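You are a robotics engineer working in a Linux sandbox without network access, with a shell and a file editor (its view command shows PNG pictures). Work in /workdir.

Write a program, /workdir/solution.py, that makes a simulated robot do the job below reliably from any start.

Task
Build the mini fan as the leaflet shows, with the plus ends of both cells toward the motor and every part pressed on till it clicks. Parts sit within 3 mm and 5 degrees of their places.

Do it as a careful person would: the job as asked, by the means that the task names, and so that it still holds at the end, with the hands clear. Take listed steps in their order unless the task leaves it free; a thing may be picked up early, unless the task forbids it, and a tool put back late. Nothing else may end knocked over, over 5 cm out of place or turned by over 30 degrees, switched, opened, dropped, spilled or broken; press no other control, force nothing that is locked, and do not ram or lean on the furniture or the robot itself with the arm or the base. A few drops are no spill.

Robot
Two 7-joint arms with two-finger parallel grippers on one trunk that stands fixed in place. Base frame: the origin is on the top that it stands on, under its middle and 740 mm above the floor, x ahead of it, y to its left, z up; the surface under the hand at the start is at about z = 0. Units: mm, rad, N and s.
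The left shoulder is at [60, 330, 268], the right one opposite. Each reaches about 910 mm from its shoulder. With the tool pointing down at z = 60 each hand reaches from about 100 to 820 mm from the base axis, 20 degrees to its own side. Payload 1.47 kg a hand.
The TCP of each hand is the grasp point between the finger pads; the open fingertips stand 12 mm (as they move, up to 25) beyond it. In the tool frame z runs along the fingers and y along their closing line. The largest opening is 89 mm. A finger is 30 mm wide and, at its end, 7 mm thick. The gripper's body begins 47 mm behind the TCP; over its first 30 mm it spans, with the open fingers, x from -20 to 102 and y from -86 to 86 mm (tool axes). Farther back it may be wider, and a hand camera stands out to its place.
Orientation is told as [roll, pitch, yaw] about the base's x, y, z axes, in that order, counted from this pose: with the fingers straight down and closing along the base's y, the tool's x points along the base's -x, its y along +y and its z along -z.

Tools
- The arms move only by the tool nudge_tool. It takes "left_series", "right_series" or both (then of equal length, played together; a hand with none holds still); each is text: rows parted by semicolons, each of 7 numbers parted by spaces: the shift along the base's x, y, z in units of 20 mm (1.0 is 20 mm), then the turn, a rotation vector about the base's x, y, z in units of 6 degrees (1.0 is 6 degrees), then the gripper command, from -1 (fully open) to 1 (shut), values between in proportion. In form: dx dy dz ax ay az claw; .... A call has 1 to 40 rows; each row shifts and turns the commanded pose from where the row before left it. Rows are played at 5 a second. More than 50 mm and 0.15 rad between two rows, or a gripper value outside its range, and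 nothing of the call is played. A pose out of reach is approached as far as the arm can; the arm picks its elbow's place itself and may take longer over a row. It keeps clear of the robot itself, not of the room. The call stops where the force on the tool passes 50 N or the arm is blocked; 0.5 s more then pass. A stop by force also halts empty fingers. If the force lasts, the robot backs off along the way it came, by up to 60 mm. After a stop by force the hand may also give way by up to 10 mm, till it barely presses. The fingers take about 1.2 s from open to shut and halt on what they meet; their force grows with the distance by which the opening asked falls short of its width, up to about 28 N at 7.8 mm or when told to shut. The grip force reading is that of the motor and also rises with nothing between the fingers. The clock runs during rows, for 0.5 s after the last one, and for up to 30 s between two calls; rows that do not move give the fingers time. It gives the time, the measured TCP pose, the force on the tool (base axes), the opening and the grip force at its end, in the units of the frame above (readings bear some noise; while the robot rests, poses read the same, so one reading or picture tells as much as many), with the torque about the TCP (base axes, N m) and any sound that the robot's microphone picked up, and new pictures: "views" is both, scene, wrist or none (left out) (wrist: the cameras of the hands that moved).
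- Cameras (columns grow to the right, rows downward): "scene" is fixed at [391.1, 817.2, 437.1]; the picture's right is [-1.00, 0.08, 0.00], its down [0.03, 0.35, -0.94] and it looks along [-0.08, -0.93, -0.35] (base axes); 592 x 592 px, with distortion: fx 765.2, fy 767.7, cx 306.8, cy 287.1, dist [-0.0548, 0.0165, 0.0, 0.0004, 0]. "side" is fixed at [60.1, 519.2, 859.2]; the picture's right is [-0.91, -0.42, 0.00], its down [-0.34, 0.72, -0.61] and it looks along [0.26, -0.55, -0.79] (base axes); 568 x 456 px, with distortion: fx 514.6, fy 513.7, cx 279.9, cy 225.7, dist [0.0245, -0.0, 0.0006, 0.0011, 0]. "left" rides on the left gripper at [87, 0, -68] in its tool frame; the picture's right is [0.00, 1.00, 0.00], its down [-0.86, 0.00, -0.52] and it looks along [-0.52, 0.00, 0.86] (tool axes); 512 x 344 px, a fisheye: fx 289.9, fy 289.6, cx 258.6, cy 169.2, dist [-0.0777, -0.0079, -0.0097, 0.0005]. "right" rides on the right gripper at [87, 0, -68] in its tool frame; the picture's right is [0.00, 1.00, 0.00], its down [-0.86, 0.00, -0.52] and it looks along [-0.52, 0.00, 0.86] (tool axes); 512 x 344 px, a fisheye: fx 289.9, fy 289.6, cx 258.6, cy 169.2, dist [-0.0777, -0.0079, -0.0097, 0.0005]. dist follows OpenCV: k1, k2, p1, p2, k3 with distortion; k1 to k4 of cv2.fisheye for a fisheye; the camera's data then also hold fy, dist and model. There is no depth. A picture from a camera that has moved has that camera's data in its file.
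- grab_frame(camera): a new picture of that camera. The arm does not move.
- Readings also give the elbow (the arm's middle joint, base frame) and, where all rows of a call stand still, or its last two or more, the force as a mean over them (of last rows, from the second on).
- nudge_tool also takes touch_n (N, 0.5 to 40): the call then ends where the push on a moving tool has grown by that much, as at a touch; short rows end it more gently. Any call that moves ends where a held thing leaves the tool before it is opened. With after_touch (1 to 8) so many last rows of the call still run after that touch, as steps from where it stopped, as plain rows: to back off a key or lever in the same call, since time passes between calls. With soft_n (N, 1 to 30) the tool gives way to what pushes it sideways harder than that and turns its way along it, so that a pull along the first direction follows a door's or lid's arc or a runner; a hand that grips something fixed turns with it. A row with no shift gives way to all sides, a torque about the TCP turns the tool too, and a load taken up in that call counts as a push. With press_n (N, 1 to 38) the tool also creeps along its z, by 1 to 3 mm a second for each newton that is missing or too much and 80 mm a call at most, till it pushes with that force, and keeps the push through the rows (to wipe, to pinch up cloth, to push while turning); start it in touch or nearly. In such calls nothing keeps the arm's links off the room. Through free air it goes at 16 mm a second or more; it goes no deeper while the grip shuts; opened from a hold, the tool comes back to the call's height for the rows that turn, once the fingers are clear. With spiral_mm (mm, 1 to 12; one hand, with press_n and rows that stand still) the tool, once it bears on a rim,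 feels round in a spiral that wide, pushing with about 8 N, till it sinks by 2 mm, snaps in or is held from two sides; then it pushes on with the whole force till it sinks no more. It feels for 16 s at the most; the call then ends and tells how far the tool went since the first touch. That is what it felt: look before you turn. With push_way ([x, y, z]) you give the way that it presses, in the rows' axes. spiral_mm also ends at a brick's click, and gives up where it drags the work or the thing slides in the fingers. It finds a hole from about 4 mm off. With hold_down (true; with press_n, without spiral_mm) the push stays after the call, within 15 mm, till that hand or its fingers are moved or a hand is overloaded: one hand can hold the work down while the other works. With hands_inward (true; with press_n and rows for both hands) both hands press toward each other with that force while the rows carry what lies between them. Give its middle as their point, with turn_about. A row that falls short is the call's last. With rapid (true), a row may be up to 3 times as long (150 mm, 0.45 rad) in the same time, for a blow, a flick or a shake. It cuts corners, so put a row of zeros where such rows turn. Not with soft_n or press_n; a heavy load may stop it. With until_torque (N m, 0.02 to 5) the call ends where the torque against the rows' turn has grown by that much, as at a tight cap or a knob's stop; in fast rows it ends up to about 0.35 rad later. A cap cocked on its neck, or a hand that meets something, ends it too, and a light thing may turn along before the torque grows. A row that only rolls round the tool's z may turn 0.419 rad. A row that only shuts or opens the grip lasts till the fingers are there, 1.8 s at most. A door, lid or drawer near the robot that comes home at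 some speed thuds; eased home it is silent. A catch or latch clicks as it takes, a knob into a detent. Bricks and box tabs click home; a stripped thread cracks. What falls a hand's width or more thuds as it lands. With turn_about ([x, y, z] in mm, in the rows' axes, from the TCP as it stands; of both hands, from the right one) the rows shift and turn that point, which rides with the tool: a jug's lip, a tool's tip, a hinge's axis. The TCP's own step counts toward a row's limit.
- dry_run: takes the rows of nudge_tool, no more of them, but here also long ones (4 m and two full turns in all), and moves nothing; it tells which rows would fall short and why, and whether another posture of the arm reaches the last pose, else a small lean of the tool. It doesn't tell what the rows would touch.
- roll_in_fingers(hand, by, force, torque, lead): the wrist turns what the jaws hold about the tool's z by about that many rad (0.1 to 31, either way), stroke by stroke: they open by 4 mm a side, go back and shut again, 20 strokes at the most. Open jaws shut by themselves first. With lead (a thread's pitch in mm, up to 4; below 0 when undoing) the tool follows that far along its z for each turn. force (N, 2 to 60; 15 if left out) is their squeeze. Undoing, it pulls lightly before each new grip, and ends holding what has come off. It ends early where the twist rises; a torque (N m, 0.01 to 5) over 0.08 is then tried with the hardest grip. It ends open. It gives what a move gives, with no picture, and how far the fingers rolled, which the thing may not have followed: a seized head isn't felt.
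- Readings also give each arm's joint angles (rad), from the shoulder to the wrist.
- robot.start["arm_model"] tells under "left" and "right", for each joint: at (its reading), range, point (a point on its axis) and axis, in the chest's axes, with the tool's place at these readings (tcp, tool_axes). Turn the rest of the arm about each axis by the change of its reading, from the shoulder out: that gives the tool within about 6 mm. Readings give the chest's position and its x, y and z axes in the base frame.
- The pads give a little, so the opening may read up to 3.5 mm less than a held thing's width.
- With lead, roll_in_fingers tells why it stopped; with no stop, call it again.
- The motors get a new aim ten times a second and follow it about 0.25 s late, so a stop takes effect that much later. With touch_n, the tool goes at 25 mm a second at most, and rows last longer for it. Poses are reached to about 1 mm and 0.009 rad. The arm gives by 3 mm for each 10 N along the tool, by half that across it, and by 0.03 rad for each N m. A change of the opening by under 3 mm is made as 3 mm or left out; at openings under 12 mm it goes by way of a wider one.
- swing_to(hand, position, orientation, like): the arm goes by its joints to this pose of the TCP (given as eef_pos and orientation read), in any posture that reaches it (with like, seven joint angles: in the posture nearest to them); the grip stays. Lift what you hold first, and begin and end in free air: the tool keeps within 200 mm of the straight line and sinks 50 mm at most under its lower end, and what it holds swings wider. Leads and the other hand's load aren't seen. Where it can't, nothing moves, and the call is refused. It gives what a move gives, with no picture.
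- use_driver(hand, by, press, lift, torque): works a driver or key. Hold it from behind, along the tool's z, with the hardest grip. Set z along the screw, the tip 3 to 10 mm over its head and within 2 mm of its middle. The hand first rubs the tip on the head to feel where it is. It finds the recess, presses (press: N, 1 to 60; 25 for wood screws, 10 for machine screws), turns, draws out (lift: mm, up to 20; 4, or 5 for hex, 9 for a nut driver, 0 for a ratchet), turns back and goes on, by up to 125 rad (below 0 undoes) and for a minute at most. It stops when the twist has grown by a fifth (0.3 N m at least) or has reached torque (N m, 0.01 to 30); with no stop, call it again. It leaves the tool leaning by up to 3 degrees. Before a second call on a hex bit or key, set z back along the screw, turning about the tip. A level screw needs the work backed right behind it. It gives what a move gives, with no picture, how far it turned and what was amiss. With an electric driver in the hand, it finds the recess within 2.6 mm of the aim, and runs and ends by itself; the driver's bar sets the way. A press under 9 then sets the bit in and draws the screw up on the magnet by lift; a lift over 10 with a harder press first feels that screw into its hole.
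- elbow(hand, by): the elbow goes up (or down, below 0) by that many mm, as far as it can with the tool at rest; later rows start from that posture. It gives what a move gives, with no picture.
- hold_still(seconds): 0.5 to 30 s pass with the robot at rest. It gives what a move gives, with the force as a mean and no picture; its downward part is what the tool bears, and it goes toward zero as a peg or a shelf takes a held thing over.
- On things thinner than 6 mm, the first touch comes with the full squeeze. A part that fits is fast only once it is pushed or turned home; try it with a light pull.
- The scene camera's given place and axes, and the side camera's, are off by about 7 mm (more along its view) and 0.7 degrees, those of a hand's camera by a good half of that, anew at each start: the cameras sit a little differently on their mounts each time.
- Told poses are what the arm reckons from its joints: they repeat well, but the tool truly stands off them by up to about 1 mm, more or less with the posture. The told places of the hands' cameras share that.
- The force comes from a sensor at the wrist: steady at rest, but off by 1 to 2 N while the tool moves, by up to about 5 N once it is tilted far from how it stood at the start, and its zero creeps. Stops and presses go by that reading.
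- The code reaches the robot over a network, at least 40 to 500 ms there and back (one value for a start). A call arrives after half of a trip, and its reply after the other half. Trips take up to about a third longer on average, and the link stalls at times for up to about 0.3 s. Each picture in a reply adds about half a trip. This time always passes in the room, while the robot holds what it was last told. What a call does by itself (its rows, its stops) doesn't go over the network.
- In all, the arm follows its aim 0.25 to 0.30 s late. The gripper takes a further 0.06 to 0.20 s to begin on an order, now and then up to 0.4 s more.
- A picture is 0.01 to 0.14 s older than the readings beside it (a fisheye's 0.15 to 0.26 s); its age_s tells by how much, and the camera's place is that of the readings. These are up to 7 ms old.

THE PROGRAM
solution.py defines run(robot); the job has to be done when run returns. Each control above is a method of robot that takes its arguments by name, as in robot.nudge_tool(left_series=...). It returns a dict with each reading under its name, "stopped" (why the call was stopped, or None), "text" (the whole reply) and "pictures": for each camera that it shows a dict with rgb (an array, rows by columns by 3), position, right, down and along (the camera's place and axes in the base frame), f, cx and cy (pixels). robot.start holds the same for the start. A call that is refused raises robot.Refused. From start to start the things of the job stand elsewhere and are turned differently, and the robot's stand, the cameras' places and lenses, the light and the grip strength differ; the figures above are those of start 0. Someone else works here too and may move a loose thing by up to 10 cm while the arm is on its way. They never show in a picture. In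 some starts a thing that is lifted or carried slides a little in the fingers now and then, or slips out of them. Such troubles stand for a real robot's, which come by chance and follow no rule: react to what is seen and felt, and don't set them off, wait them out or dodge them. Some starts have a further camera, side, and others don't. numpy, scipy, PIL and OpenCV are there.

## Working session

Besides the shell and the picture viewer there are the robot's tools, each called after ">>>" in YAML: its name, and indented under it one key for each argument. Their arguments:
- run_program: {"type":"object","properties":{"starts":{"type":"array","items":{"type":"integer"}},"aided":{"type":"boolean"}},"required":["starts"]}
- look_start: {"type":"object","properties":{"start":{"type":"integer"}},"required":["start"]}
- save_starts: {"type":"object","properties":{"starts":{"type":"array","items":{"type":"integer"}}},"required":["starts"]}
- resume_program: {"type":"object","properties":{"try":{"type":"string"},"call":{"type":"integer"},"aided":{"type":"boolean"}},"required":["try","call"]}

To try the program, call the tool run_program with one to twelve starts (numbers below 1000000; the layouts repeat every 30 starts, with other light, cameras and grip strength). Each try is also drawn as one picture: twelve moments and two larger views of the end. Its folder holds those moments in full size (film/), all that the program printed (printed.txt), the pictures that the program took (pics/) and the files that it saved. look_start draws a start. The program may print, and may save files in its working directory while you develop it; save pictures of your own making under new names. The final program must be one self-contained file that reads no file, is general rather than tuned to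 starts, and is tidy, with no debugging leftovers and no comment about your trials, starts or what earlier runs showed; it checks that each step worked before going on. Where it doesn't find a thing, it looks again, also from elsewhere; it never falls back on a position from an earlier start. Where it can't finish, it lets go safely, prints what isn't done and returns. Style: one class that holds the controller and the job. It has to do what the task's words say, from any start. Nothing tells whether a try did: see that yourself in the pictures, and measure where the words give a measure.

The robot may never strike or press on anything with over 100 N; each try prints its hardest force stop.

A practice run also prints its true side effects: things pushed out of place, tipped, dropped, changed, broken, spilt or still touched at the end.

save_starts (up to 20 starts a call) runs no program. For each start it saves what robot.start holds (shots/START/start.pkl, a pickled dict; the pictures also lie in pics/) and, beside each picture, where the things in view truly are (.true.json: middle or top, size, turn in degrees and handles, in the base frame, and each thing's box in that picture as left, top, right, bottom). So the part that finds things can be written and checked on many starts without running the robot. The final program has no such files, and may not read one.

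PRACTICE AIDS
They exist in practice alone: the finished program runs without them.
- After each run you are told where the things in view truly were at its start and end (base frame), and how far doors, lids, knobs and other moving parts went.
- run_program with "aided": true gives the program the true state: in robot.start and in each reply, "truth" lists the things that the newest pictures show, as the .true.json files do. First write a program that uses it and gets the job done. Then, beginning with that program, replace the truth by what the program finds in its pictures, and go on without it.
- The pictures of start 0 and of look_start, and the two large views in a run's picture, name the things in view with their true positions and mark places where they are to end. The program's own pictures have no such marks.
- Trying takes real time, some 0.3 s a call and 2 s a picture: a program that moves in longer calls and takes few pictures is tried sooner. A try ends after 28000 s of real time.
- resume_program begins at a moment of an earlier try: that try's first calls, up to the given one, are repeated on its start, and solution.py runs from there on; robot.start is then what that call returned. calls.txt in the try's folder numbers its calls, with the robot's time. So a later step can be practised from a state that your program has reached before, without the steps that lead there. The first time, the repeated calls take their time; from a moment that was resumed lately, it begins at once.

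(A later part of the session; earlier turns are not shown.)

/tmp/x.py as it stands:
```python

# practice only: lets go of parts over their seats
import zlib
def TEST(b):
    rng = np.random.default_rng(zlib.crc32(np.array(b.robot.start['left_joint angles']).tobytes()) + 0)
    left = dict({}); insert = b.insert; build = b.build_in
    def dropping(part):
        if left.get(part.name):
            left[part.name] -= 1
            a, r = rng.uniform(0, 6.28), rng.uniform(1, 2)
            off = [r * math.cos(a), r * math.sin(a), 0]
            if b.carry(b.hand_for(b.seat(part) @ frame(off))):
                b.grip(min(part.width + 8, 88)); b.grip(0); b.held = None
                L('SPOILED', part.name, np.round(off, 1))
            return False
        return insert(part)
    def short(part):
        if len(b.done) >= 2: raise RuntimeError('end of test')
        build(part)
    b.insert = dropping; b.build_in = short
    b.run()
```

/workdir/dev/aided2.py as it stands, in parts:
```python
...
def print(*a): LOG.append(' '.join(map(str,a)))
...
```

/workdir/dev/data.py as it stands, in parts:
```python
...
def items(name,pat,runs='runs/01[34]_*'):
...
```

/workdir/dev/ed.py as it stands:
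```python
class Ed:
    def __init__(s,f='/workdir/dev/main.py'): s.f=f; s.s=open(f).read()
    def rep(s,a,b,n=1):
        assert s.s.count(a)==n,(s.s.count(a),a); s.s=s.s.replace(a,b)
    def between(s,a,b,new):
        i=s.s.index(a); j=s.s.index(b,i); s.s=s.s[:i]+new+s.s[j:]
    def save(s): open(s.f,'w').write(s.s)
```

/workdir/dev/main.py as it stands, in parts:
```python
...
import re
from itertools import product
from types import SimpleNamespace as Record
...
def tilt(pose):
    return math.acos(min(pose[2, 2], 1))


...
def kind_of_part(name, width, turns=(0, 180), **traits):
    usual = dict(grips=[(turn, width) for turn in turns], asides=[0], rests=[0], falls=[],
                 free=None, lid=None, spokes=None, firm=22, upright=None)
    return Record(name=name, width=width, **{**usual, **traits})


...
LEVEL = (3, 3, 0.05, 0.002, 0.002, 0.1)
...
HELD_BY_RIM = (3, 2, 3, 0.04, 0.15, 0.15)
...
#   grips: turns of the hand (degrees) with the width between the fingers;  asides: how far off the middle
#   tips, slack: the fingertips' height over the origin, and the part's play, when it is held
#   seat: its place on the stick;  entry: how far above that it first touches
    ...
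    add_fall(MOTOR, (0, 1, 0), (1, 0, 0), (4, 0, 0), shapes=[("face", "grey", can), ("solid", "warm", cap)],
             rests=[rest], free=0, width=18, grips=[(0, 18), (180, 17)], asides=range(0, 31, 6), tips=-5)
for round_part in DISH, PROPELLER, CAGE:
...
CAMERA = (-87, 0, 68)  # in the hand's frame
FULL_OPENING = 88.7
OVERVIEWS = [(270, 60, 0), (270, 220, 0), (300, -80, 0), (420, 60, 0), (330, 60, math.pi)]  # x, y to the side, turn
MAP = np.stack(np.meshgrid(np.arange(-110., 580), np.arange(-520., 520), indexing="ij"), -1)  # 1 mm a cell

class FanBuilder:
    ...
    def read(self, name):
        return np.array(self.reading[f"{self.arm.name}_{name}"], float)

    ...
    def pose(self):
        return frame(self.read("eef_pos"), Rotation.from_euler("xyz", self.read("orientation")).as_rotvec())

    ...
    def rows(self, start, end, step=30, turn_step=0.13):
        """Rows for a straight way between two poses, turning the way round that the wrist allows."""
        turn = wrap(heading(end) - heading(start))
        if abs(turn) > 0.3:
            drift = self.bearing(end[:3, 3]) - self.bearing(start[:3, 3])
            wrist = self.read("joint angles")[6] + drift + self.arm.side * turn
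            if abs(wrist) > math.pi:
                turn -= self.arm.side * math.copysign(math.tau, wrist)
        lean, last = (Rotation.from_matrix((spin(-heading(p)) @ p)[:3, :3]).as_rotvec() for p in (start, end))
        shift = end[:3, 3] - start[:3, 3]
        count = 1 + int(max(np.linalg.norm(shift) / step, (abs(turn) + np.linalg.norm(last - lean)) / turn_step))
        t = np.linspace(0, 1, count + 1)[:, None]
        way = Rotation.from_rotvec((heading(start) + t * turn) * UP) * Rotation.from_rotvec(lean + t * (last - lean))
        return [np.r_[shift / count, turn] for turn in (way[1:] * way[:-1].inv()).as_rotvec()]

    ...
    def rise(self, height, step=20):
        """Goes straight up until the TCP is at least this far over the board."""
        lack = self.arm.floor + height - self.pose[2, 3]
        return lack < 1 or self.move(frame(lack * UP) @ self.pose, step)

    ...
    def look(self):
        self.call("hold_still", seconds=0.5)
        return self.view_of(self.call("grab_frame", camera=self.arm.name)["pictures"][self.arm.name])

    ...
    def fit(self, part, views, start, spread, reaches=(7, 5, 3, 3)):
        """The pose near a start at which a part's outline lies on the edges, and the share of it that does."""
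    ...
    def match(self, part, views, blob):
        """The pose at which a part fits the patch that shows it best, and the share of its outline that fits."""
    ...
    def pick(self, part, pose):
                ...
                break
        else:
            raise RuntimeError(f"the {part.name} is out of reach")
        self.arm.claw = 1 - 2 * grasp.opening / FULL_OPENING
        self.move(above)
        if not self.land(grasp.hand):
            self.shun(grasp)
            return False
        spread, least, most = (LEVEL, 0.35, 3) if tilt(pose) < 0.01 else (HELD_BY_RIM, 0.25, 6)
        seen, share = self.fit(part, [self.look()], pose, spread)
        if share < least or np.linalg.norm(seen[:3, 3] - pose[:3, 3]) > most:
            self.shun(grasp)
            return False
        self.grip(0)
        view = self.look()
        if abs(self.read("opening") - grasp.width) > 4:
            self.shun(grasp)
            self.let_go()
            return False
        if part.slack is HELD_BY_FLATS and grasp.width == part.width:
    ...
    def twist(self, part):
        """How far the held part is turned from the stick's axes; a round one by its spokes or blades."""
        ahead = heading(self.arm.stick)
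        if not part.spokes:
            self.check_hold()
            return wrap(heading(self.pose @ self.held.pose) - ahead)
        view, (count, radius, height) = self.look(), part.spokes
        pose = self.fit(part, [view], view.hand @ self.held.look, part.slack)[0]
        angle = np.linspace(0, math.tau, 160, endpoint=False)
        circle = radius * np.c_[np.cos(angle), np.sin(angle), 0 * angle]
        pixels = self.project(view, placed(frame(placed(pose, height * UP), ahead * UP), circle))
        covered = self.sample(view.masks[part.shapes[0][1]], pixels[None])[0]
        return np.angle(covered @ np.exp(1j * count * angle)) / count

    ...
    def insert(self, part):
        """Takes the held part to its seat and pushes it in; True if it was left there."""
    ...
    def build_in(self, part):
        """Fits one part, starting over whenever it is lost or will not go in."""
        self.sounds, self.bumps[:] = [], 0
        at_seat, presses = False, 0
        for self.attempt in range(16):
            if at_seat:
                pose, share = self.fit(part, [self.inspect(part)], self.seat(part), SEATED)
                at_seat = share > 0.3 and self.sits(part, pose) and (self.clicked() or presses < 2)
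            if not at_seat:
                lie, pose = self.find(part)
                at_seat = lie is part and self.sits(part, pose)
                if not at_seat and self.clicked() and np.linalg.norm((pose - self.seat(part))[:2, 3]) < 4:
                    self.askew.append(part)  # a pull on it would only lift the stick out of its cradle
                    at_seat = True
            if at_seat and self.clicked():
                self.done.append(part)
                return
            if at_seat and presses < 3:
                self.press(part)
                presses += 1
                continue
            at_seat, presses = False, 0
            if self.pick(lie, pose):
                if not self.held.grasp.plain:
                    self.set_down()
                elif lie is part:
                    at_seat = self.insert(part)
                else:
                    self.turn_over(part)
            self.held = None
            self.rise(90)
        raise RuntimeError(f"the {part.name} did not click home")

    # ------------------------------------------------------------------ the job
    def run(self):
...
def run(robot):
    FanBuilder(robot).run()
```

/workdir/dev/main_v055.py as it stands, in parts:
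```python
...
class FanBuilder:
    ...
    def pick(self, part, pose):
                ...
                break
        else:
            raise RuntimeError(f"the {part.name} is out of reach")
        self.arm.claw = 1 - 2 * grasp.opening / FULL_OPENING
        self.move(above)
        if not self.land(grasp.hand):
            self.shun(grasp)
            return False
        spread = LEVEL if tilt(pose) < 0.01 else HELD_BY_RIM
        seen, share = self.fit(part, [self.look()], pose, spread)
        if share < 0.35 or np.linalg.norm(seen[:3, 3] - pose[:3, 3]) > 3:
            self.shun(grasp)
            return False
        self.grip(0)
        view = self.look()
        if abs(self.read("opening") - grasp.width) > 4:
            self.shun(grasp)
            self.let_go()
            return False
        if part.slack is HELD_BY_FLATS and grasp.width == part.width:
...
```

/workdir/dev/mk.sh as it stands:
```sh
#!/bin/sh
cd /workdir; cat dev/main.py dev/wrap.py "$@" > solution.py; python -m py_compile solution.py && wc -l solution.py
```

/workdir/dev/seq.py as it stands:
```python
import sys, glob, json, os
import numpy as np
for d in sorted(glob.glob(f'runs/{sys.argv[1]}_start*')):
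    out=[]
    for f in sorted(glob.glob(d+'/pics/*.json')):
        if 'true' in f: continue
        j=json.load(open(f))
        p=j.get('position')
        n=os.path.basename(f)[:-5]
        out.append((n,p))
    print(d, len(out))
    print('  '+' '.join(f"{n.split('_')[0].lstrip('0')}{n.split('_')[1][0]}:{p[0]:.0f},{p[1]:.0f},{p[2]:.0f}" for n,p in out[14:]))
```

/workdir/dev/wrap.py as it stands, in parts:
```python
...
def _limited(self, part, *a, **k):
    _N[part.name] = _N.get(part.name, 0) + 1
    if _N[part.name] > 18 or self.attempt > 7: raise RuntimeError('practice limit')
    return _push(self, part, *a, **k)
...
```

View /workdir/m1.png

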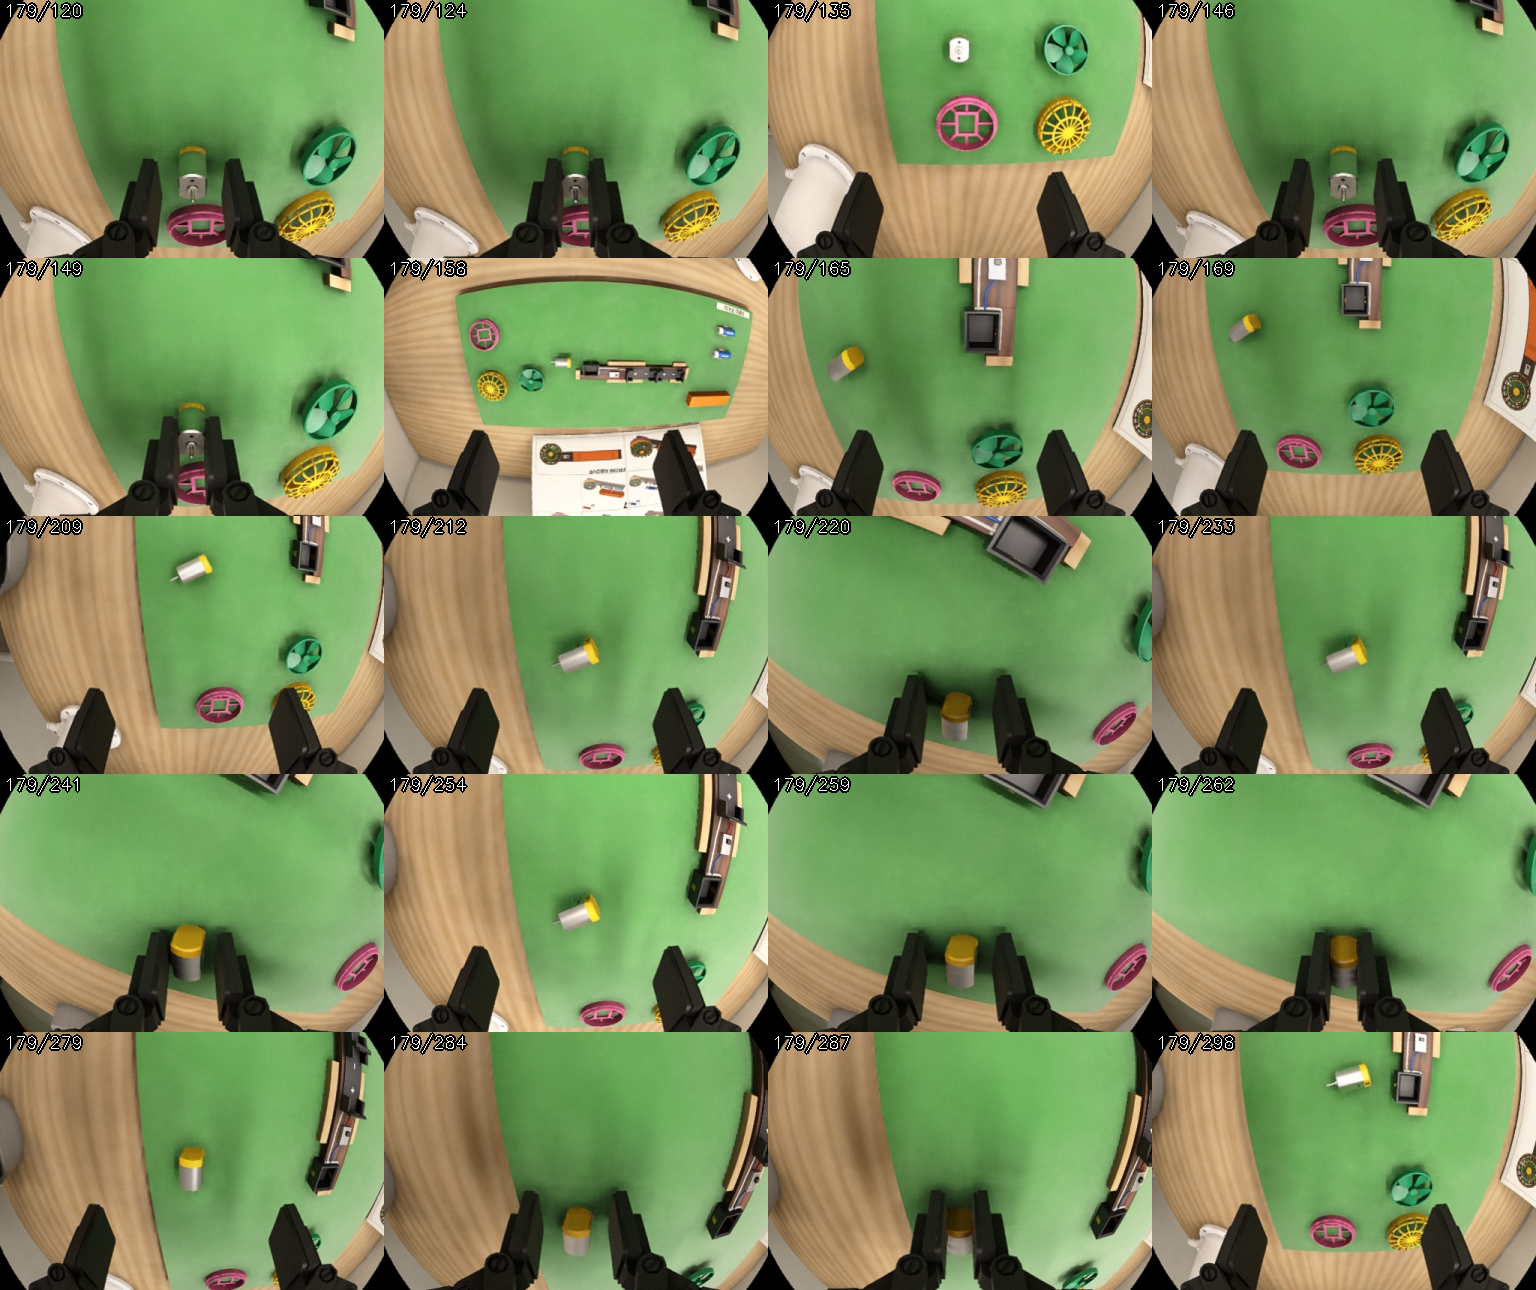

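View /workdir/m2.png

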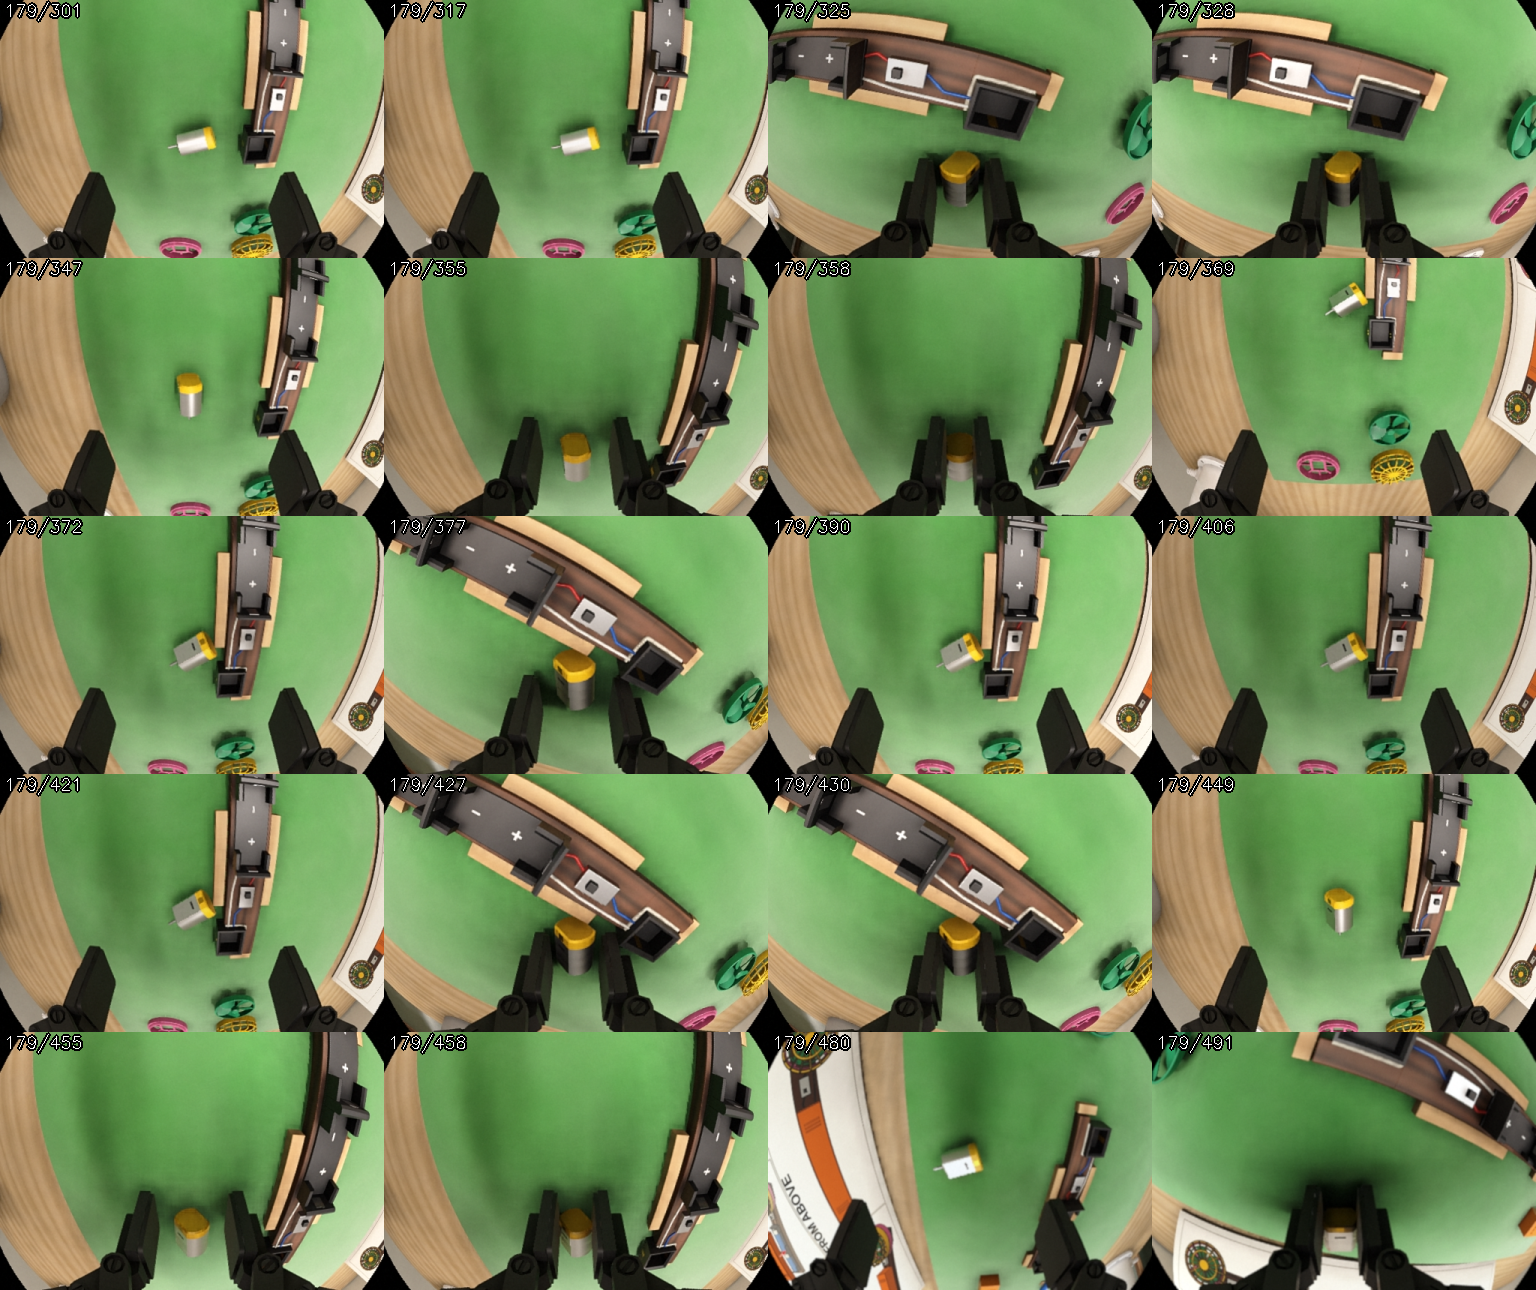

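```bash
cd /workdir && for f in runs/*/log.txt; do awk -v f=$f '/ pick .*True.* True/{p=$3; lost=""} /left the tool/{lost=lost" LOST("$3")"} / turn_over /{print f, p, lost; lost=""}' $f; done | sed 's/runs.//; s/.log.txt//' | awk '{k=$2; n[k]++; if($3!=""){l[k]++; w[k]=w[k]" "$1$3}} END{for(k in n) print k, n[k], l[k]+0, w[k]}'; sed -n '110,140p' runs/068_start179/calls.txt | tr '\n' ';'; echo; sed -n '255,275p' runs/068_start179/calls.txt | tr '\n' ';'
```

```text
cage~59 1 0 
dish~58 1 0 
motor~18 38 5  025_start3LOST(swing_to) 026_start8LOST(nudge_tool) 027_start56LOST(nudge_tool) 064_start105LOST(swing_to) 064_start106LOST(nudge_tool)
dish 1 0 
propeller~46 3 0 
cover~26 9 1  027_start45LOST(swing_to)
propeller 1 0 
cover~19 2 0 
cage 1 0 
cover 1 0 
110 160.8 s swing_to;111 162.0 s hold_still;112 162.3 s grab_frame;113 164.4 s nudge_tool;114 165.7 s hold_still;115 166.0 s grab_frame;116 167.4 s dry_run;117 168.8 s nudge_tool;118 171.8 s nudge_tool;119 172.8 s nudge_tool;120 174.1 s hold_still;121 174.3 s grab_frame;122 176.1 s nudge_tool;123 177.3 s hold_still;124 177.6 s grab_frame;125 179.6 s nudge_tool;126 181.8 s nudge_tool;127 183.2 s nudge_tool;128 185.0 s nudge_tool;129 187.4 s swing_to;130 189.6 s nudge_tool;131 190.9 s hold_still;132 191.1 s grab_frame;133 193.9 s swing_to;134 195.2 s hold_still;135 195.4 s grab_frame;136 197.5 s nudge_tool;137 198.8 s hold_still;138 199.1 s grab_frame;139 201.9 s nudge_tool;140 203.1 s swing_to;
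255 385.1 s hold_still;256 385.3 s grab_frame;257 388.0 s swing_to;258 389.3 s hold_still;259 389.6 s grab_frame;260 391.6 s nudge_tool;261 392.9 s hold_still;262 393.2 s grab_frame;263 394.6 s dry_run;264 398.1 s nudge_tool;265 400.6 s nudge_tool;266 403.0 s nudge_tool;267 404.9 s nudge_tool;268 408.9 s swing_to;269 410.7 s nudge_tool;270 411.9 s hold_still;271 412.2 s grab_frame;272 415.0 s swing_to;273 416.2 s hold_still;274 416.5 s grab_frame;275 418.6 s nudge_tool;
```

```bash
cd /workdir && cat dev/x_roll.py dev/x_lie.py | head -70; for f in runs/*/log.txt; do n=$(grep -c "left the tool" $f); [ $n -gt 0 ] && echo -n "$(dirname $f | sed 's/runs.//; s/_start/:/')x$n "; done
```

```text
# practice only: topples the motor and rolls a cell away
import zlib
def TEST(b):
    seed = zlib.crc32(np.array(b.robot.start['left_joint angles']).tobytes())
    rng = np.random.default_rng(seed + 1); build = b.build_in
    first = [False]; find = b.find
    def refind(part):
        if first[0]: b.attempt = max(b.attempt, 1)
        return find(part)
    b.find = refind
    def spoiled(part):
        first[0] = False; b.attempt = 0
        if part is PARTS[4]: return build(part)
        if part is not MOTOR and part is not PARTS[5]:
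            if len(b.done) > 5: raise RuntimeError('end of test')
            return b.done.append(part)
        lie, pose = b.find(part)
        if part is MOTOR:
            flat = rng.random() < 0.5; L('SPOIL motor flat', flat)
            fake = Record(**{**vars(part), 'grips': [(90, 20)], 'width': 20, 'slack': (3, 3, 3, .004, .004, .004)}) if flat else part
            b.pick(fake, pose); b.rise(110)
            spot = placed(b.arm.stick, [rng.uniform(110, 150), -75, 0])
            h = frame([*spot[:2], b.arm.floor + 100], math.radians(-90 + rng.uniform(-20, 60)) * UP) @ frame(turn=[0, math.radians(72), 0])
            b.move(h); b.move(frame(-52 * UP) @ h, step=10, touch_n=5); b.let_go(50); b.rise(130)
        elif b.pick(part, pose):
            kind = rng.choice(['far', 'far', 'far', 'near', 'cradle', 'cradle']); L('SPOIL cell', kind)
            x, y, v = dict(far=(rng.uniform(-100, 100), 100, 25), near=(rng.uniform(-100, 100), -115, -20), cradle=(rng.uniform(-70, 60), -62, 12))[kind]
            hand = b.hand_for(b.arm.stick @ frame([x, y - 2 * v * (kind != 'cradle'), 11], rng.uniform(-.15, .15) * UP))
            b.carry(hand); b.move(hand, step=10)
            key = b.arm.name + '_series'; row = np.array([v, 0, 0, 0, 0, 0.])
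            text = b.series([row])[key]; b.arm.claw = 1 - 2 * 40 / FULL_OPENING
            b.call('nudge_tool', **{key: text + ';' + b.series([row + [0, 0, 15, 0, 0, 0], np.array([0, 0, 30, 0, 0, 0.])])[key]})
            b.held = None; b.rise(100)
        L('SPOILED'); first[0] = True; build(part)
    b.build_in = spoiled
    b.run()

def TEST(b):
    for b.arm in b.arms: b.park()
    b.use(b.arms[1]); b.calibrate()
    p = PARTS[0]
    pose = b.find(p, False); b.pick(p, pose); b.rise(110)
    # reach of tilted poses
    for spot in ((230, -100), (250, 0), (330, -150), (400, -100), (420, 0), (440, -200)):
        out = []
        for yaw in range(0, 360, 45):
            up = frame([*spot, 100], math.radians(yaw) * UP)
            row = ''
            for pitch in (60, 70, -25):
                h = frame([*spot, 50], math.radians(yaw) * UP) @ frame(turn=[0, math.radians(pitch), 0])
                row += '+' if b.in_reach(up, frame(50 * UP) @ h, h) else '-'
            out.append(row)
        L('reach', spot, out)
    spot = placed(b.arm.stick, [90, -80, 0])
    seed = int(b.robot.start['right_eef_pos'][0]) % 4
    h = frame([*spot[:2], b.arm.floor + 100], math.radians(-90 + (30, -50, 80, 0)[seed]) * UP) @ frame(turn=[0, math.radians(50), 0])
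    b.move(h); b.move(frame(-55 * UP) @ h, step=10, touch_n=5)
    xy = placed(b.pose, [0, 0, -42])[:2]
    b.let_go(); b.rise(110)
    b.overview()
    t = [t for t in _PICS[-1]['truth'] if 'motor' in t['name']][0]; L(t); xy = np.array(t['centre'][:2])
    for yaw in (-90, 0, 180, 90):
        yaw = math.radians(yaw)
        b.swing(b.stand(xy + 55 * spin(yaw)[:2, 0], 120, yaw)); b.look()
        b.move(b.stand(xy, 75, yaw)); b.look()
014:25x1 014:4x1 014:6x1 014:7x1 017:0x1 017:8x2 018:8x1 019:8x1 020:1x1 020:3x1 020:4x2 020:7x1 020:8x2 022:11x5 022:12x2 022:13x2 022:14x6 022:16x6 022:17x4 022:21x7 022:24x2 024:18x1 025:22x1 025:3x1 025:4x1 026:0x1 026:21x1 026:8x2 027:30x5 027:31x6 027:33x7 027:34x7 027:36x7 027:38x7 027:40x8 027:45x9 027:51x9 027:55x7 027:56x7 027:59x7 028:42x1 028:47x1 028:50x2 031:42x1 031:64x1 031:69x1 034:79x1 035:87x1 035:92x1 038:97x1 040:130x2 040:132x2 041:130x1 041:132x1 046:103x1 046:105x2 047:106x1 051:104x1 051:107x1 052:106x1 053:106x4 064:103x1 064:105x2 064:106x3 064:107x1 064:109x2 065:1x1 065:105x1 065:7x1 065:8x1 067:10x1 067:12x2 067:14x1 067:16x1 
```

```bash
cd /workdir && cat > /tmp/rej.py <<'EOF'
import glob,re,numpy as np,collections
P=r'P\(([-\d.]+),([-\d.]+),([-\d.]+)\|([-\d.]+),([-\d.]+),([-\d.]+)\)'
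out=collections.defaultdict(list)
for f in sorted(glob.glob('runs/0[2-6]*/log.txt')):
    L=open(f).read().split('\n'); 
    for i,l in enumerate(L):
        m=re.match(r'[\d.]+ +pic \d+ \d_pick',l)
        if not m or i+1>=len(L): continue
        if any('_pick' in x for x in L[i-2:i] if ' pic ' in x): continue
        m=re.match(r'[\d.]+ fit (.*?) \[view\] '+P+r'.*=> \['+P+r',([\d.]+)\]',L[i+1])
        if not m: continue
        g=m.groups(); a=np.array(g[1:4],float); b=np.array(g[7:10],float)
        out[g[0].replace('first ','').replace('second ','')].append((float(g[13]),np.linalg.norm(a-b),f[5:-8]))
for k,v in out.items():
    s=np.array([x[0] for x in v]); d=np.array([x[1] for x in v])
    print(k,len(v),'share',np.percentile(s,[5,25,50]).round(2),'shift',np.percentile(d,[50,90,97]).round(1),'rejected',[(x[0],round(float(x[1]),1)) for x in v if x[0]<.35 or x[1]>3][:14])
EOF
python /tmp/rej.py
```

```text
motor 199 share [0.45 0.74 0.77] shift [0.3 0.6 1. ] rejected [(0.23, 1.1), (0.29, 1.8), (0.04, 0.9), (0.17, 2.0), (0.19, 4.2), (0.14, 2.2), (0.01, 0.7), (0.25, 0.7), (0.2, 0.5), (0.26, 0.8)]
dish 155 share [0.37 0.79 0.81] shift [0.3 0.7 3.2] rejected [(0.0, 0.0), (0.0, 0.0), (0.0, 0.0), (0.0, 0.0), (0.0, 0.0), (0.45, 3.7), (0.37, 5.3), (0.42, 3.4), (0.3, 2.8), (0.28, 3.1), (0.46, 3.2), (0.37, 3.9)]
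propeller 140 share [0.58 0.78 0.93] shift [0.4 0.9 2.6] rejected [(0.0, 0.0), (0.9, 3.1), (0.92, 3.1)]
cage 91 share [0.71 0.76 0.78] shift [0.3 0.6 0.8] rejected [(0.33, 0.6)]
cell 429 share [0.   0.9  0.95] shift [0.3 0.8 1.6] rejected [(0.15, 0.6), (0.0, 0.0), (0.89, 3.3), (0.0, 0.0), (0.0, 0.0), (0.0, 0.0), (0.0, 0.0), (0.0, 0.0), (0.0, 0.0), (0.0, 0.0), (0.0, 0.0), (0.0, 0.0), (0.0, 0.0), (0.0, 0.0)]
cover 91 share [0.96 0.99 1.  ] shift [0.2 0.4 0.5] rejected [(0.0, 0.0)]
dish~58 22 share [0.8  0.81 0.81] shift [0.3 0.6 0.6] rejected []
propeller~46 11 share [0.84 0.92 0.94] shift [0.5 0.7 1.1] rejected []
cage~59 11 share [0.4  0.78 0.8 ] shift [0.2 0.4 0.5] rejected [(0.01, 0.4)]
cover~19 5 share [0.8  0.88 0.9 ] shift [2.9 3.5 3.7] rejected [(0.94, 3.0), (0.88, 3.8)]
cover~26 10 share [0.84 0.98 0.99] shift [0.3 0.4 0.8] rejected []
motor~18 78 share [0.13 0.44 0.56] shift [1.1 2.5 3. ] rejected [(0.53, 3.9), (0.27, 1.7), (0.29, 2.1), (0.62, 3.2), (0.0, 0.0), (0.29, 0.7), (0.06, 1.2), (0.02, 0.3), (0.19, 0.5), (0.14, 0.9), (0.14, 2.6), (0.16, 1.5), (0.07, 0.5), (0.31, 2.7)]
motor~15 20 share [0.71 0.75 0.78] shift [0.2 0.4 0.5] rejected []
```

```bash
cd /workdir && python - <<'EOF'
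import sys; sys.path.insert(0,'dev')
from ed import Ed
e=Ed()
e.rep("from itertools import product","from itertools import count, product")
e.rep("spokes=None, firm=22, upright=None)","spokes=None, shows=0.25, firm=22, upright=None)")
e.rep("""#   tips, slack:""","""#   shows: the least share of its outline that is seen between the open fingers
#   tips, slack:""")
e.rep("asides=range(0, 31, 6), tips=-5)","asides=range(0, 31, 6), shows=0.1, tips=-5)")
e.rep("""        spread, least, most = (LEVEL, 0.35, 3) if tilt(pose) < 0.01 else (HELD_BY_RIM, 0.25, 6)
        seen, share = self.fit(part, [self.look()], pose, spread)
        if share < least or np.linalg.norm(seen[:3, 3] - pose[:3, 3]) > most:
""","""        spread = LEVEL if tilt(pose) < 0.01 else HELD_BY_RIM
        seen, share = self.fit(part, [self.look()], pose, spread)
        if share < part.shows or np.linalg.norm(seen[:3, 3] - pose[:3, 3]) > 5:
""")
e.rep("        for self.attempt in range(16):\n","        for self.attempt in count():\n")
e.rep("""                self.done.append(part)
                return
""","""                self.done.append(part)
                return
            if self.attempt == MOST_ATTEMPTS:
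                raise RuntimeError(f"the {part.name} did not click home")
""")
e.rep("""            self.rise(90)
        raise RuntimeError(f"the {part.name} did not click home")
""","""            self.rise(90)
""")
e.rep("FULL_OPENING = 88.7\n","FULL_OPENING = 88.7\nMOST_ATTEMPTS = 40  # at one part\n")
# the imported name must not be shadowed
e.rep("        count = 1 + int(max(","        steps = 1 + int(max(")
e.rep("np.linspace(0, 1, count + 1)","np.linspace(0, 1, steps + 1)")
e.rep("np.r_[shift / count, turn]","np.r_[shift / steps, turn]")
e.rep("view, (count, radius, height) =","view, (number, radius, height) =")
e.rep("np.exp(1j * count * angle)) / count","np.exp(1j * number * angle)) / number")
e.save()
EOF
awk 'length>120' dev/main.py; grep -n "\bcount\b" dev/main.py; sed -i 's/self.attempt > 7: raise/self.attempt > 20: raise/' dev/wrap.py; python dev/seq.py 068 | awk 'NR%2{printf "%s ", $0}' | sed 's/runs.068_start//g'; echo; python dev/seq.py 068 | grep -A1 start175 | cut -c1-1500
```

```text
10:from itertools import count, product
204:        return self.sounds.count("snap") > self.sounds.count("pop")
1065:        for self.attempt in count():
172 75 173 74 174 72 175 80 176 69 177 68 178 70 179 100 180 71 181 72 182 74 183 69 
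runs/068_start175 80
  86r:358,27,188 90r:395,-24,184 93r:432,-23,140 97r:360,44,141 101r:289,-22,139 104r:328,-22,183 109r:292,-210,213 112r:280,-159,168 120r:281,-159,134 123r:281,-159,134 133r:183,-60,367 136r:323,-149,213 140r:325,-95,168 145r:323,-95,135 149r:323,-95,135 153r:353,-51,169 181r:360,0,198 185r:290,-287,213 189r:294,-233,168 194r:284,-234,117 198r:284,-234,117 202r:351,-49,162 217r:354,-53,140 233r:359,2,198 255r:360,2,198 259r:372,-208,213 263r:369,-155,169 268r:370,-154,128 271r:370,-154,128 276r:351,-51,166 285r:351,-51,151 288r:356,-51,151 303r:360,2,198 307r:387,-286,213 311r:385,-235,169 316r:385,-234,117 319r:385,-235,117 324r:353,-51,170 332r:352,-50,143 347r:360,1,199 354l:184,62,368 360l:360,-121,199 364l:314,109,214 367l:316,53,168 374l:315,47,123 378l:315,47,123 382l:360,-131,158 410l:361,-120,198 431l:362,-120,198 435l:267,107,213 438l:266,54,169 444l:265,46,122 447l:265,46,122 451l:360,-76,157 480l:360,-89,198 502l:361,-89,198 506l:423,70,213 509l:421,50,169 514l:420,45,124 521l:183,62,368 524l:369,94,213 527l:367,71,168 532l:359,68,125 535l:359,68,125 539l:360,-104,160 576l:361,-105,198
```

```bash
cd /workdir && cat dev/drop.sh dev/x_drop.py
```

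```text
#!/bin/sh
# drop.sh "{'dish':1}" seed
cd /workdir; sed -e "s/__DROP__/$1/; s/__SEED__/$2/" dev/x_drop.py > /tmp/x.py; dev/mk.sh /tmp/x.py

# practice only: lets go of parts at a random point of their first carry
import zlib
DROP = __DROP__
def TEST(b):
    rng = np.random.default_rng(zlib.crc32(np.array(b.robot.start['left_joint angles']).tobytes()) + __SEED__)
    left = dict(DROP); play = b.play
    def dropping(rows, **o):
        up = sys._getframe(2).f_code.co_name == 'carry'
        if up and b.held and left.get(b.held.part.name) and len(rows) > 5:
            left[b.held.part.name] -= 1
            k = int(rng.integers(0, len(rows) - 3)); part = b.held.part
            key = b.arm.name + '_series'
            text = b.series(rows[:k])[key] + ';' if k else ''
            b.arm.claw = 1 - 2 * min(part.width + 8, 88) / FULL_OPENING
            b.call('nudge_tool', **{key: text + b.series(rows[k:k + 3])[key]})
            b.grip(0)
            L('FORCED left the tool', part.name, k, len(rows), _fmt(b.pose))
            return False
        return play(rows, **o)
    b.play = dropping
    b.run()
```

```bash
cd /workdir && python - <<'EOF'
s=open('dev/x_drop.py').read()
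s=s.replace("    b.play = dropping\n    b.run()","""    build = b.build_in
    def short(part):
        if len(b.done) >= __STOP__: raise RuntimeError('end of test')
        build(part)
    b.play = dropping; b.build_in = short
    b.run()""")
open('dev/x_drop.py','w').write(s)
open('dev/drop.sh','w').write('''#!/bin/sh
# drop.sh "{'dish':1}" seed stop
cd /workdir; sed -e "s/__DROP__/$1/; s/__SEED__/$2/; s/__STOP__/${3:-9}/" dev/x_drop.py > /tmp/x.py; dev/mk.sh /tmp/x.py
''')
EOF
dev/drop.sh "{'motor':2}" 5 1
```

```text
1212 solution.py
```

>>> run_program:
  starts: [179,17,18,19,20,21,22,23,24,25]
  aided: true

```text
start 179: the program ran to its end; ended at 464 s after 281 calls; force stops 0; side effects: none; picture: runs/069_start179/film.png
truly, at the start (base frame, mm): fan motor middle [280.0, -145.0, 42.0], turned -90.0 degrees; guard dish middle [285.0, -220.0, 31.0], turned -90.0 degrees; fan propeller middle [370.0, -140.0, 41.0], turned -90.0 degrees; guard cage middle [385.0, -220.0, 36.0], turned -90.0 degrees; blue cell middle [265.0, 230.0, 32.0], turned -90.0 degrees; blue cell middle [315.0, 230.0, 32.0], turned -90.0 degrees; battery cover middle [420.0, 230.0, 35.0], turned -90.0 degrees; fan stick middle [357.0, 45.0, 38.0], turned -90.0 degrees; mini fan board middle [350.0, 25.0, 21.0], turned -90.0 degrees; mini fan leaflet middle [626.0, 49.0, 133.0], turned -88.0 degrees
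truly, at the end (base frame, mm): fan motor middle [351.0, -37.0, 45.0], turned -91.0 degrees; guard dish middle [285.0, -220.0, 31.0], turned -90.0 degrees; fan propeller middle [370.0, -140.0, 41.0], turned -90.0 degrees; guard cage middle [385.0, -220.0, 36.0], turned -90.0 degrees; blue cell middle [265.0, 230.0, 32.0], turned -90.0 degrees; blue cell middle [315.0, 230.0, 32.0], turned -90.0 degrees; battery cover middle [420.0, 230.0, 35.0], turned -90.0 degrees
Stopped: end of test. Not fitted: dish, propeller, cage, first cell, second cell, cover

start 17: the program ran to its end; ended at 315 s after 214 calls; force stops 0; side effects: none; picture: runs/069_start17/film.png
truly, at the start (base frame, mm): fan motor middle [280.0, -145.0, 42.0], turned -90.0 degrees; guard dish middle [285.0, -220.0, 31.0], turned -90.0 degrees; fan propeller middle [370.0, -140.0, 41.0], turned -90.0 degrees; guard cage middle [385.0, -220.0, 36.0], turned -90.0 degrees; blue cell middle [265.0, 230.0, 32.0], turned -90.0 degrees; blue cell middle [315.0, 230.0, 32.0], turned -90.0 degrees; battery cover middle [420.0, 230.0, 35.0], turned -90.0 degrees; fan stick middle [357.0, 45.0, 38.0], turned -90.0 degrees; mini fan leaflet middle [631.0, 63.0, 133.0], turned -91.0 degrees; mini fan board middle [350.0, 25.0, 21.0], turned -90.0 degrees
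truly, at the end (base frame, mm): fan motor middle [352.0, -36.0, 45.0], turned -90.0 degrees; guard dish middle [285.0, -220.0, 31.0], turned -90.0 degrees; fan propeller middle [370.0, -140.0, 41.0], turned -90.0 degrees; guard cage middle [385.0, -220.0, 36.0], turned -90.0 degrees; blue cell middle [265.0, 230.0, 32.0], turned -90.0 degrees; blue cell middle [315.0, 230.0, 32.0], turned -90.0 degrees; battery cover middle [420.0, 230.0, 35.0], turned -90.0 degrees
Stopped: end of test. Not fitted: dish, propeller, cage, first cell, second cell, cover

start 18: the program ran to its end; ended at 222 s after 187 calls; force stops 0; side effects: none; picture: runs/069_start18/film.png
truly, at the start (base frame, mm): fan motor middle [280.0, -145.0, 42.0], turned -90.0 degrees; guard dish middle [285.0, -220.0, 31.0], turned -90.0 degrees; fan propeller middle [370.0, -140.0, 41.0], turned -90.0 degrees; guard cage middle [385.0, -220.0, 36.0], turned -90.0 degrees; blue cell middle [265.0, 230.0, 32.0], turned -90.0 degrees; blue cell middle [315.0, 230.0, 32.0], turned -90.0 degrees; battery cover middle [420.0, 230.0, 35.0], turned -90.0 degrees; fan stick middle [357.0, 45.0, 38.0], turned -90.0 degrees; mini fan board middle [350.0, 25.0, 21.0], turned -90.0 degrees; mini fan leaflet middle [617.0, 50.0, 133.0], turned -91.0 degrees
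truly, at the end (base frame, mm): fan motor middle [351.0, -36.0, 45.0], turned -90.0 degrees; guard dish middle [285.0, -220.0, 31.0], turned -90.0 degrees; fan propeller middle [370.0, -140.0, 41.0], turned -90.0 degrees; guard cage middle [385.0, -220.0, 36.0], turned -90.0 degrees; blue cell middle [265.0, 230.0, 32.0], turned -90.0 degrees; blue cell middle [315.0, 230.0, 32.0], turned -90.0 degrees; battery cover middle [420.0, 230.0, 35.0], turned -90.0 degrees
Stopped: end of test. Not fitted: dish, propeller, cage, first cell, second cell, cover

start 19: the program ran to its end; ended at 194 s after 159 calls; force stops 0; side effects: none; picture: runs/069_start19/film.png
truly, at the start (base frame, mm): fan motor middle [280.0, -145.0, 42.0], turned -90.0 degrees; guard dish middle [285.0, -220.0, 31.0], turned -90.0 degrees; fan propeller middle [370.0, -140.0, 41.0], turned -90.0 degrees; guard cage middle [385.0, -220.0, 36.0], turned -90.0 degrees; blue cell middle [265.0, 230.0, 32.0], turned -90.0 degrees; blue cell middle [315.0, 230.0, 32.0], turned -90.0 degrees; battery cover middle [420.0, 230.0, 35.0], turned -90.0 degrees; fan stick middle [357.0, 45.0, 38.0], turned -90.0 degrees; mini fan board middle [350.0, 25.0, 21.0], turned -90.0 degrees; mini fan leaflet middle [615.0, -14.0, 133.0], turned -90.0 degrees
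truly, at the end (base frame, mm): fan motor middle [351.0, -37.0, 45.0], turned -90.0 degrees; guard dish middle [285.0, -220.0, 31.0], turned -90.0 degrees; fan propeller middle [370.0, -140.0, 41.0], turned -90.0 degrees; guard cage middle [385.0, -220.0, 36.0], turned -90.0 degrees; blue cell middle [265.0, 230.0, 32.0], turned -90.0 degrees; blue cell middle [315.0, 230.0, 32.0], turned -90.0 degrees; battery cover middle [420.0, 230.0, 35.0], turned -90.0 degrees
Stopped: end of test. Not fitted: dish, propeller, cage, first cell, second cell, cover

start 20: the program ran to its end; ended at 290 s after 211 calls; force stops 0; side effects: none; picture: runs/069_start20/film.png
truly, at the start (base frame, mm): fan motor middle [280.0, -145.0, 42.0], turned -90.0 degrees; guard dish middle [285.0, -220.0, 31.0], turned -90.0 degrees; fan propeller middle [370.0, -140.0, 41.0], turned -90.0 degrees; guard cage middle [385.0, -220.0, 36.0], turned -90.0 degrees; blue cell middle [265.0, 230.0, 32.0], turned -90.0 degrees; blue cell middle [315.0, 230.0, 32.0], turned -90.0 degrees; battery cover middle [420.0, 230.0, 35.0], turned -90.0 degrees; fan stick middle [357.0, 45.0, 38.0], turned -90.0 degrees; mini fan leaflet middle [619.0, 31.0, 133.0], turned -89.0 degrees; mini fan board middle [350.0, 25.0, 21.0], turned -90.0 degrees
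truly, at the end (base frame, mm): fan motor middle [352.0, -36.0, 45.0], turned -90.0 degrees; guard dish middle [285.0, -220.0, 31.0], turned -90.0 degrees; fan propeller middle [370.0, -140.0, 41.0], turned -90.0 degrees; guard cage middle [385.0, -220.0, 36.0], turned -90.0 degrees; blue cell middle [265.0, 230.0, 32.0], turned -90.0 degrees; blue cell middle [315.0, 230.0, 32.0], turned -90.0 degrees; battery cover middle [420.0, 230.0, 35.0], turned -90.0 degrees
Stopped: end of test. Not fitted: dish, propeller, cage, first cell, second cell, cover

start 21: the program ran to its end; ended at 340 s after 225 calls; force stops 0; side effects: none; picture: runs/069_start21/film.png
truly, at the start (base frame, mm): fan motor middle [280.0, -45.0, 42.0], turned -90.0 degrees; guard dish middle [285.0, -120.0, 31.0], turned -90.0 degrees; fan propeller middle [370.0, -40.0, 41.0], turned -90.0 degrees; guard cage middle [385.0, -120.0, 36.0], turned -90.0 degrees; blue cell middle [265.0, 330.0, 32.0], turned -90.0 degrees; blue cell middle [315.0, 330.0, 32.0], turned -90.0 degrees; battery cover middle [420.0, 330.0, 35.0], turned -90.0 degrees; mini fan leaflet middle [620.0, 167.0, 133.0], turned -93.0 degrees; fan stick middle [357.0, 145.0, 38.0], turned -90.0 degrees; mini fan board middle [350.0, 125.0, 21.0], turned -90.0 degrees
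truly, at the end (base frame, mm): fan motor middle [353.0, 64.0, 45.0], turned -90.0 degrees; guard dish middle [285.0, -120.0, 31.0], turned -90.0 degrees; fan propeller middle [370.0, -40.0, 41.0], turned -90.0 degrees; guard cage middle [385.0, -120.0, 36.0], turned -90.0 degrees; blue cell middle [265.0, 330.0, 32.0], turned -90.0 degrees; blue cell middle [315.0, 330.0, 32.0], turned -90.0 degrees; battery cover middle [420.0, 330.0, 35.0], turned -90.0 degrees
Stopped: end of test. Not fitted: dish, propeller, cage, first cell, second cell, cover

start 22: the program ran to its end; ended at 195 s after 157 calls; force stops 0; side effects: none; picture: runs/069_start22/film.png
truly, at the start (base frame, mm): fan motor middle [280.0, -145.0, 42.0], turned -90.0 degrees; guard dish middle [285.0, -220.0, 31.0], turned -90.0 degrees; fan propeller middle [370.0, -140.0, 41.0], turned -90.0 degrees; guard cage middle [385.0, -220.0, 36.0], turned -90.0 degrees; blue cell middle [265.0, 230.0, 32.0], turned -90.0 degrees; blue cell middle [315.0, 230.0, 32.0], turned -90.0 degrees; battery cover middle [420.0, 230.0, 35.0], turned -90.0 degrees; fan stick middle [357.0, 45.0, 38.0], turned -90.0 degrees; mini fan board middle [350.0, 25.0, 21.0], turned -90.0 degrees; mini fan leaflet middle [623.0, 43.0, 133.0], turned -93.0 degrees
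truly, at the end (base frame, mm): fan motor middle [352.0, -37.0, 45.0], turned -90.0 degrees; guard dish middle [285.0, -220.0, 31.0], turned -90.0 degrees; fan propeller middle [370.0, -140.0, 41.0], turned -90.0 degrees; guard cage middle [385.0, -220.0, 36.0], turned -90.0 degrees; blue cell middle [265.0, 230.0, 32.0], turned -90.0 degrees; blue cell middle [315.0, 230.0, 32.0], turned -90.0 degrees; battery cover middle [420.0, 230.0, 35.0], turned -90.0 degrees
Stopped: end of test. Not fitted: dish, propeller, cage, first cell, second cell, cover

start 23: the program ran to its end; ended at 269 s after 197 calls; force stops 0; side effects: none; picture: runs/069_start23/film.png
truly, at the start (base frame, mm): fan motor middle [280.0, -145.0, 42.0], turned -90.0 degrees; guard dish middle [285.0, -220.0, 31.0], turned -90.0 degrees; fan propeller middle [370.0, -140.0, 41.0], turned -90.0 degrees; guard cage middle [385.0, -220.0, 36.0], turned -90.0 degrees; blue cell middle [265.0, 230.0, 32.0], turned -90.0 degrees; blue cell middle [315.0, 230.0, 32.0], turned -90.0 degrees; battery cover middle [420.0, 230.0, 35.0], turned -90.0 degrees; mini fan leaflet middle [627.0, 57.0, 133.0], turned -92.0 degrees; fan stick middle [357.0, 45.0, 38.0], turned -90.0 degrees; mini fan board middle [350.0, 25.0, 21.0], turned -90.0 degrees
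truly, at the end (base frame, mm): fan motor middle [352.0, -37.0, 45.0], turned -90.0 degrees; guard dish middle [285.0, -220.0, 31.0], turned -90.0 degrees; fan propeller middle [370.0, -140.0, 41.0], turned -90.0 degrees; guard cage middle [385.0, -220.0, 36.0], turned -90.0 degrees; blue cell middle [265.0, 230.0, 32.0], turned -90.0 degrees; blue cell middle [315.0, 230.0, 32.0], turned -90.0 degrees; battery cover middle [420.0, 230.0, 35.0], turned -90.0 degrees
Stopped: end of test. Not fitted: dish, propeller, cage, first cell, second cell, cover

start 24: the program ran to its end; ended at 205 s after 163 calls; force stops 0; side effects: none; picture: runs/069_start24/film.png
truly, at the start (base frame, mm): fan motor middle [280.0, -45.0, 42.0], turned -90.0 degrees; guard dish middle [285.0, -120.0, 31.0], turned -90.0 degrees; fan propeller middle [370.0, -40.0, 41.0], turned -90.0 degrees; guard cage middle [385.0, -120.0, 36.0], turned -90.0 degrees; blue cell middle [265.0, 330.0, 32.0], turned -90.0 degrees; blue cell middle [315.0, 330.0, 32.0], turned -90.0 degrees; battery cover middle [420.0, 330.0, 35.0], turned -90.0 degrees; mini fan leaflet middle [620.0, 146.0, 133.0], turned -87.0 degrees; fan stick middle [357.0, 145.0, 38.0], turned -90.0 degrees; mini fan board middle [350.0, 125.0, 21.0], turned -90.0 degrees
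truly, at the end (base frame, mm): fan motor middle [352.0, 63.0, 45.0], turned -90.0 degrees; guard dish middle [285.0, -120.0, 31.0], turned -90.0 degrees; fan propeller middle [370.0, -40.0, 41.0], turned -90.0 degrees; guard cage middle [385.0, -120.0, 36.0], turned -90.0 degrees; blue cell middle [265.0, 330.0, 32.0], turned -90.0 degrees; blue cell middle [315.0, 330.0, 32.0], turned -90.0 degrees; battery cover middle [420.0, 330.0, 35.0], turned -90.0 degrees
Stopped: end of test. Not fitted: dish, propeller, cage, first cell, second cell, cover

start 25: the program ran to its end; ended at 280 s after 185 calls; force stops 0; side effects: none; picture: runs/069_start25/film.png
truly, at the start (base frame, mm): fan motor middle [280.0, -245.0, 42.0], turned -90.0 degrees; guard dish middle [285.0, -320.0, 31.0], turned -90.0 degrees; fan propeller middle [370.0, -240.0, 41.0], turned -90.0 degrees; guard cage middle [385.0, -320.0, 36.0], turned -90.0 degrees; blue cell middle [265.0, 130.0, 32.0], turned -90.0 degrees; blue cell middle [315.0, 130.0, 32.0], turned -90.0 degrees; battery cover middle [420.0, 130.0, 35.0], turned -90.0 degrees; fan stick middle [358.0, -55.0, 38.0], turned -90.0 degrees; mini fan board middle [350.0, -75.0, 21.0], turned -90.0 degrees; mini fan leaflet middle [617.0, -112.0, 133.0], turned -88.0 degrees
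truly, at the end (base frame, mm): fan motor middle [352.0, -137.0, 45.0], turned -90.0 degrees; guard dish middle [285.0, -320.0, 31.0], turned -90.0 degrees; fan propeller middle [370.0, -240.0, 41.0], turned -90.0 degrees; guard cage middle [385.0, -320.0, 36.0], turned -90.0 degrees; blue cell middle [265.0, 130.0, 32.0], turned -90.0 degrees; blue cell middle [315.0, 130.0, 32.0], turned -90.0 degrees; battery cover middle [420.0, 130.0, 35.0], turned -90.0 degrees
Stopped: end of test. Not fitted: dish, propeller, cage, first cell, second cell, cover
```

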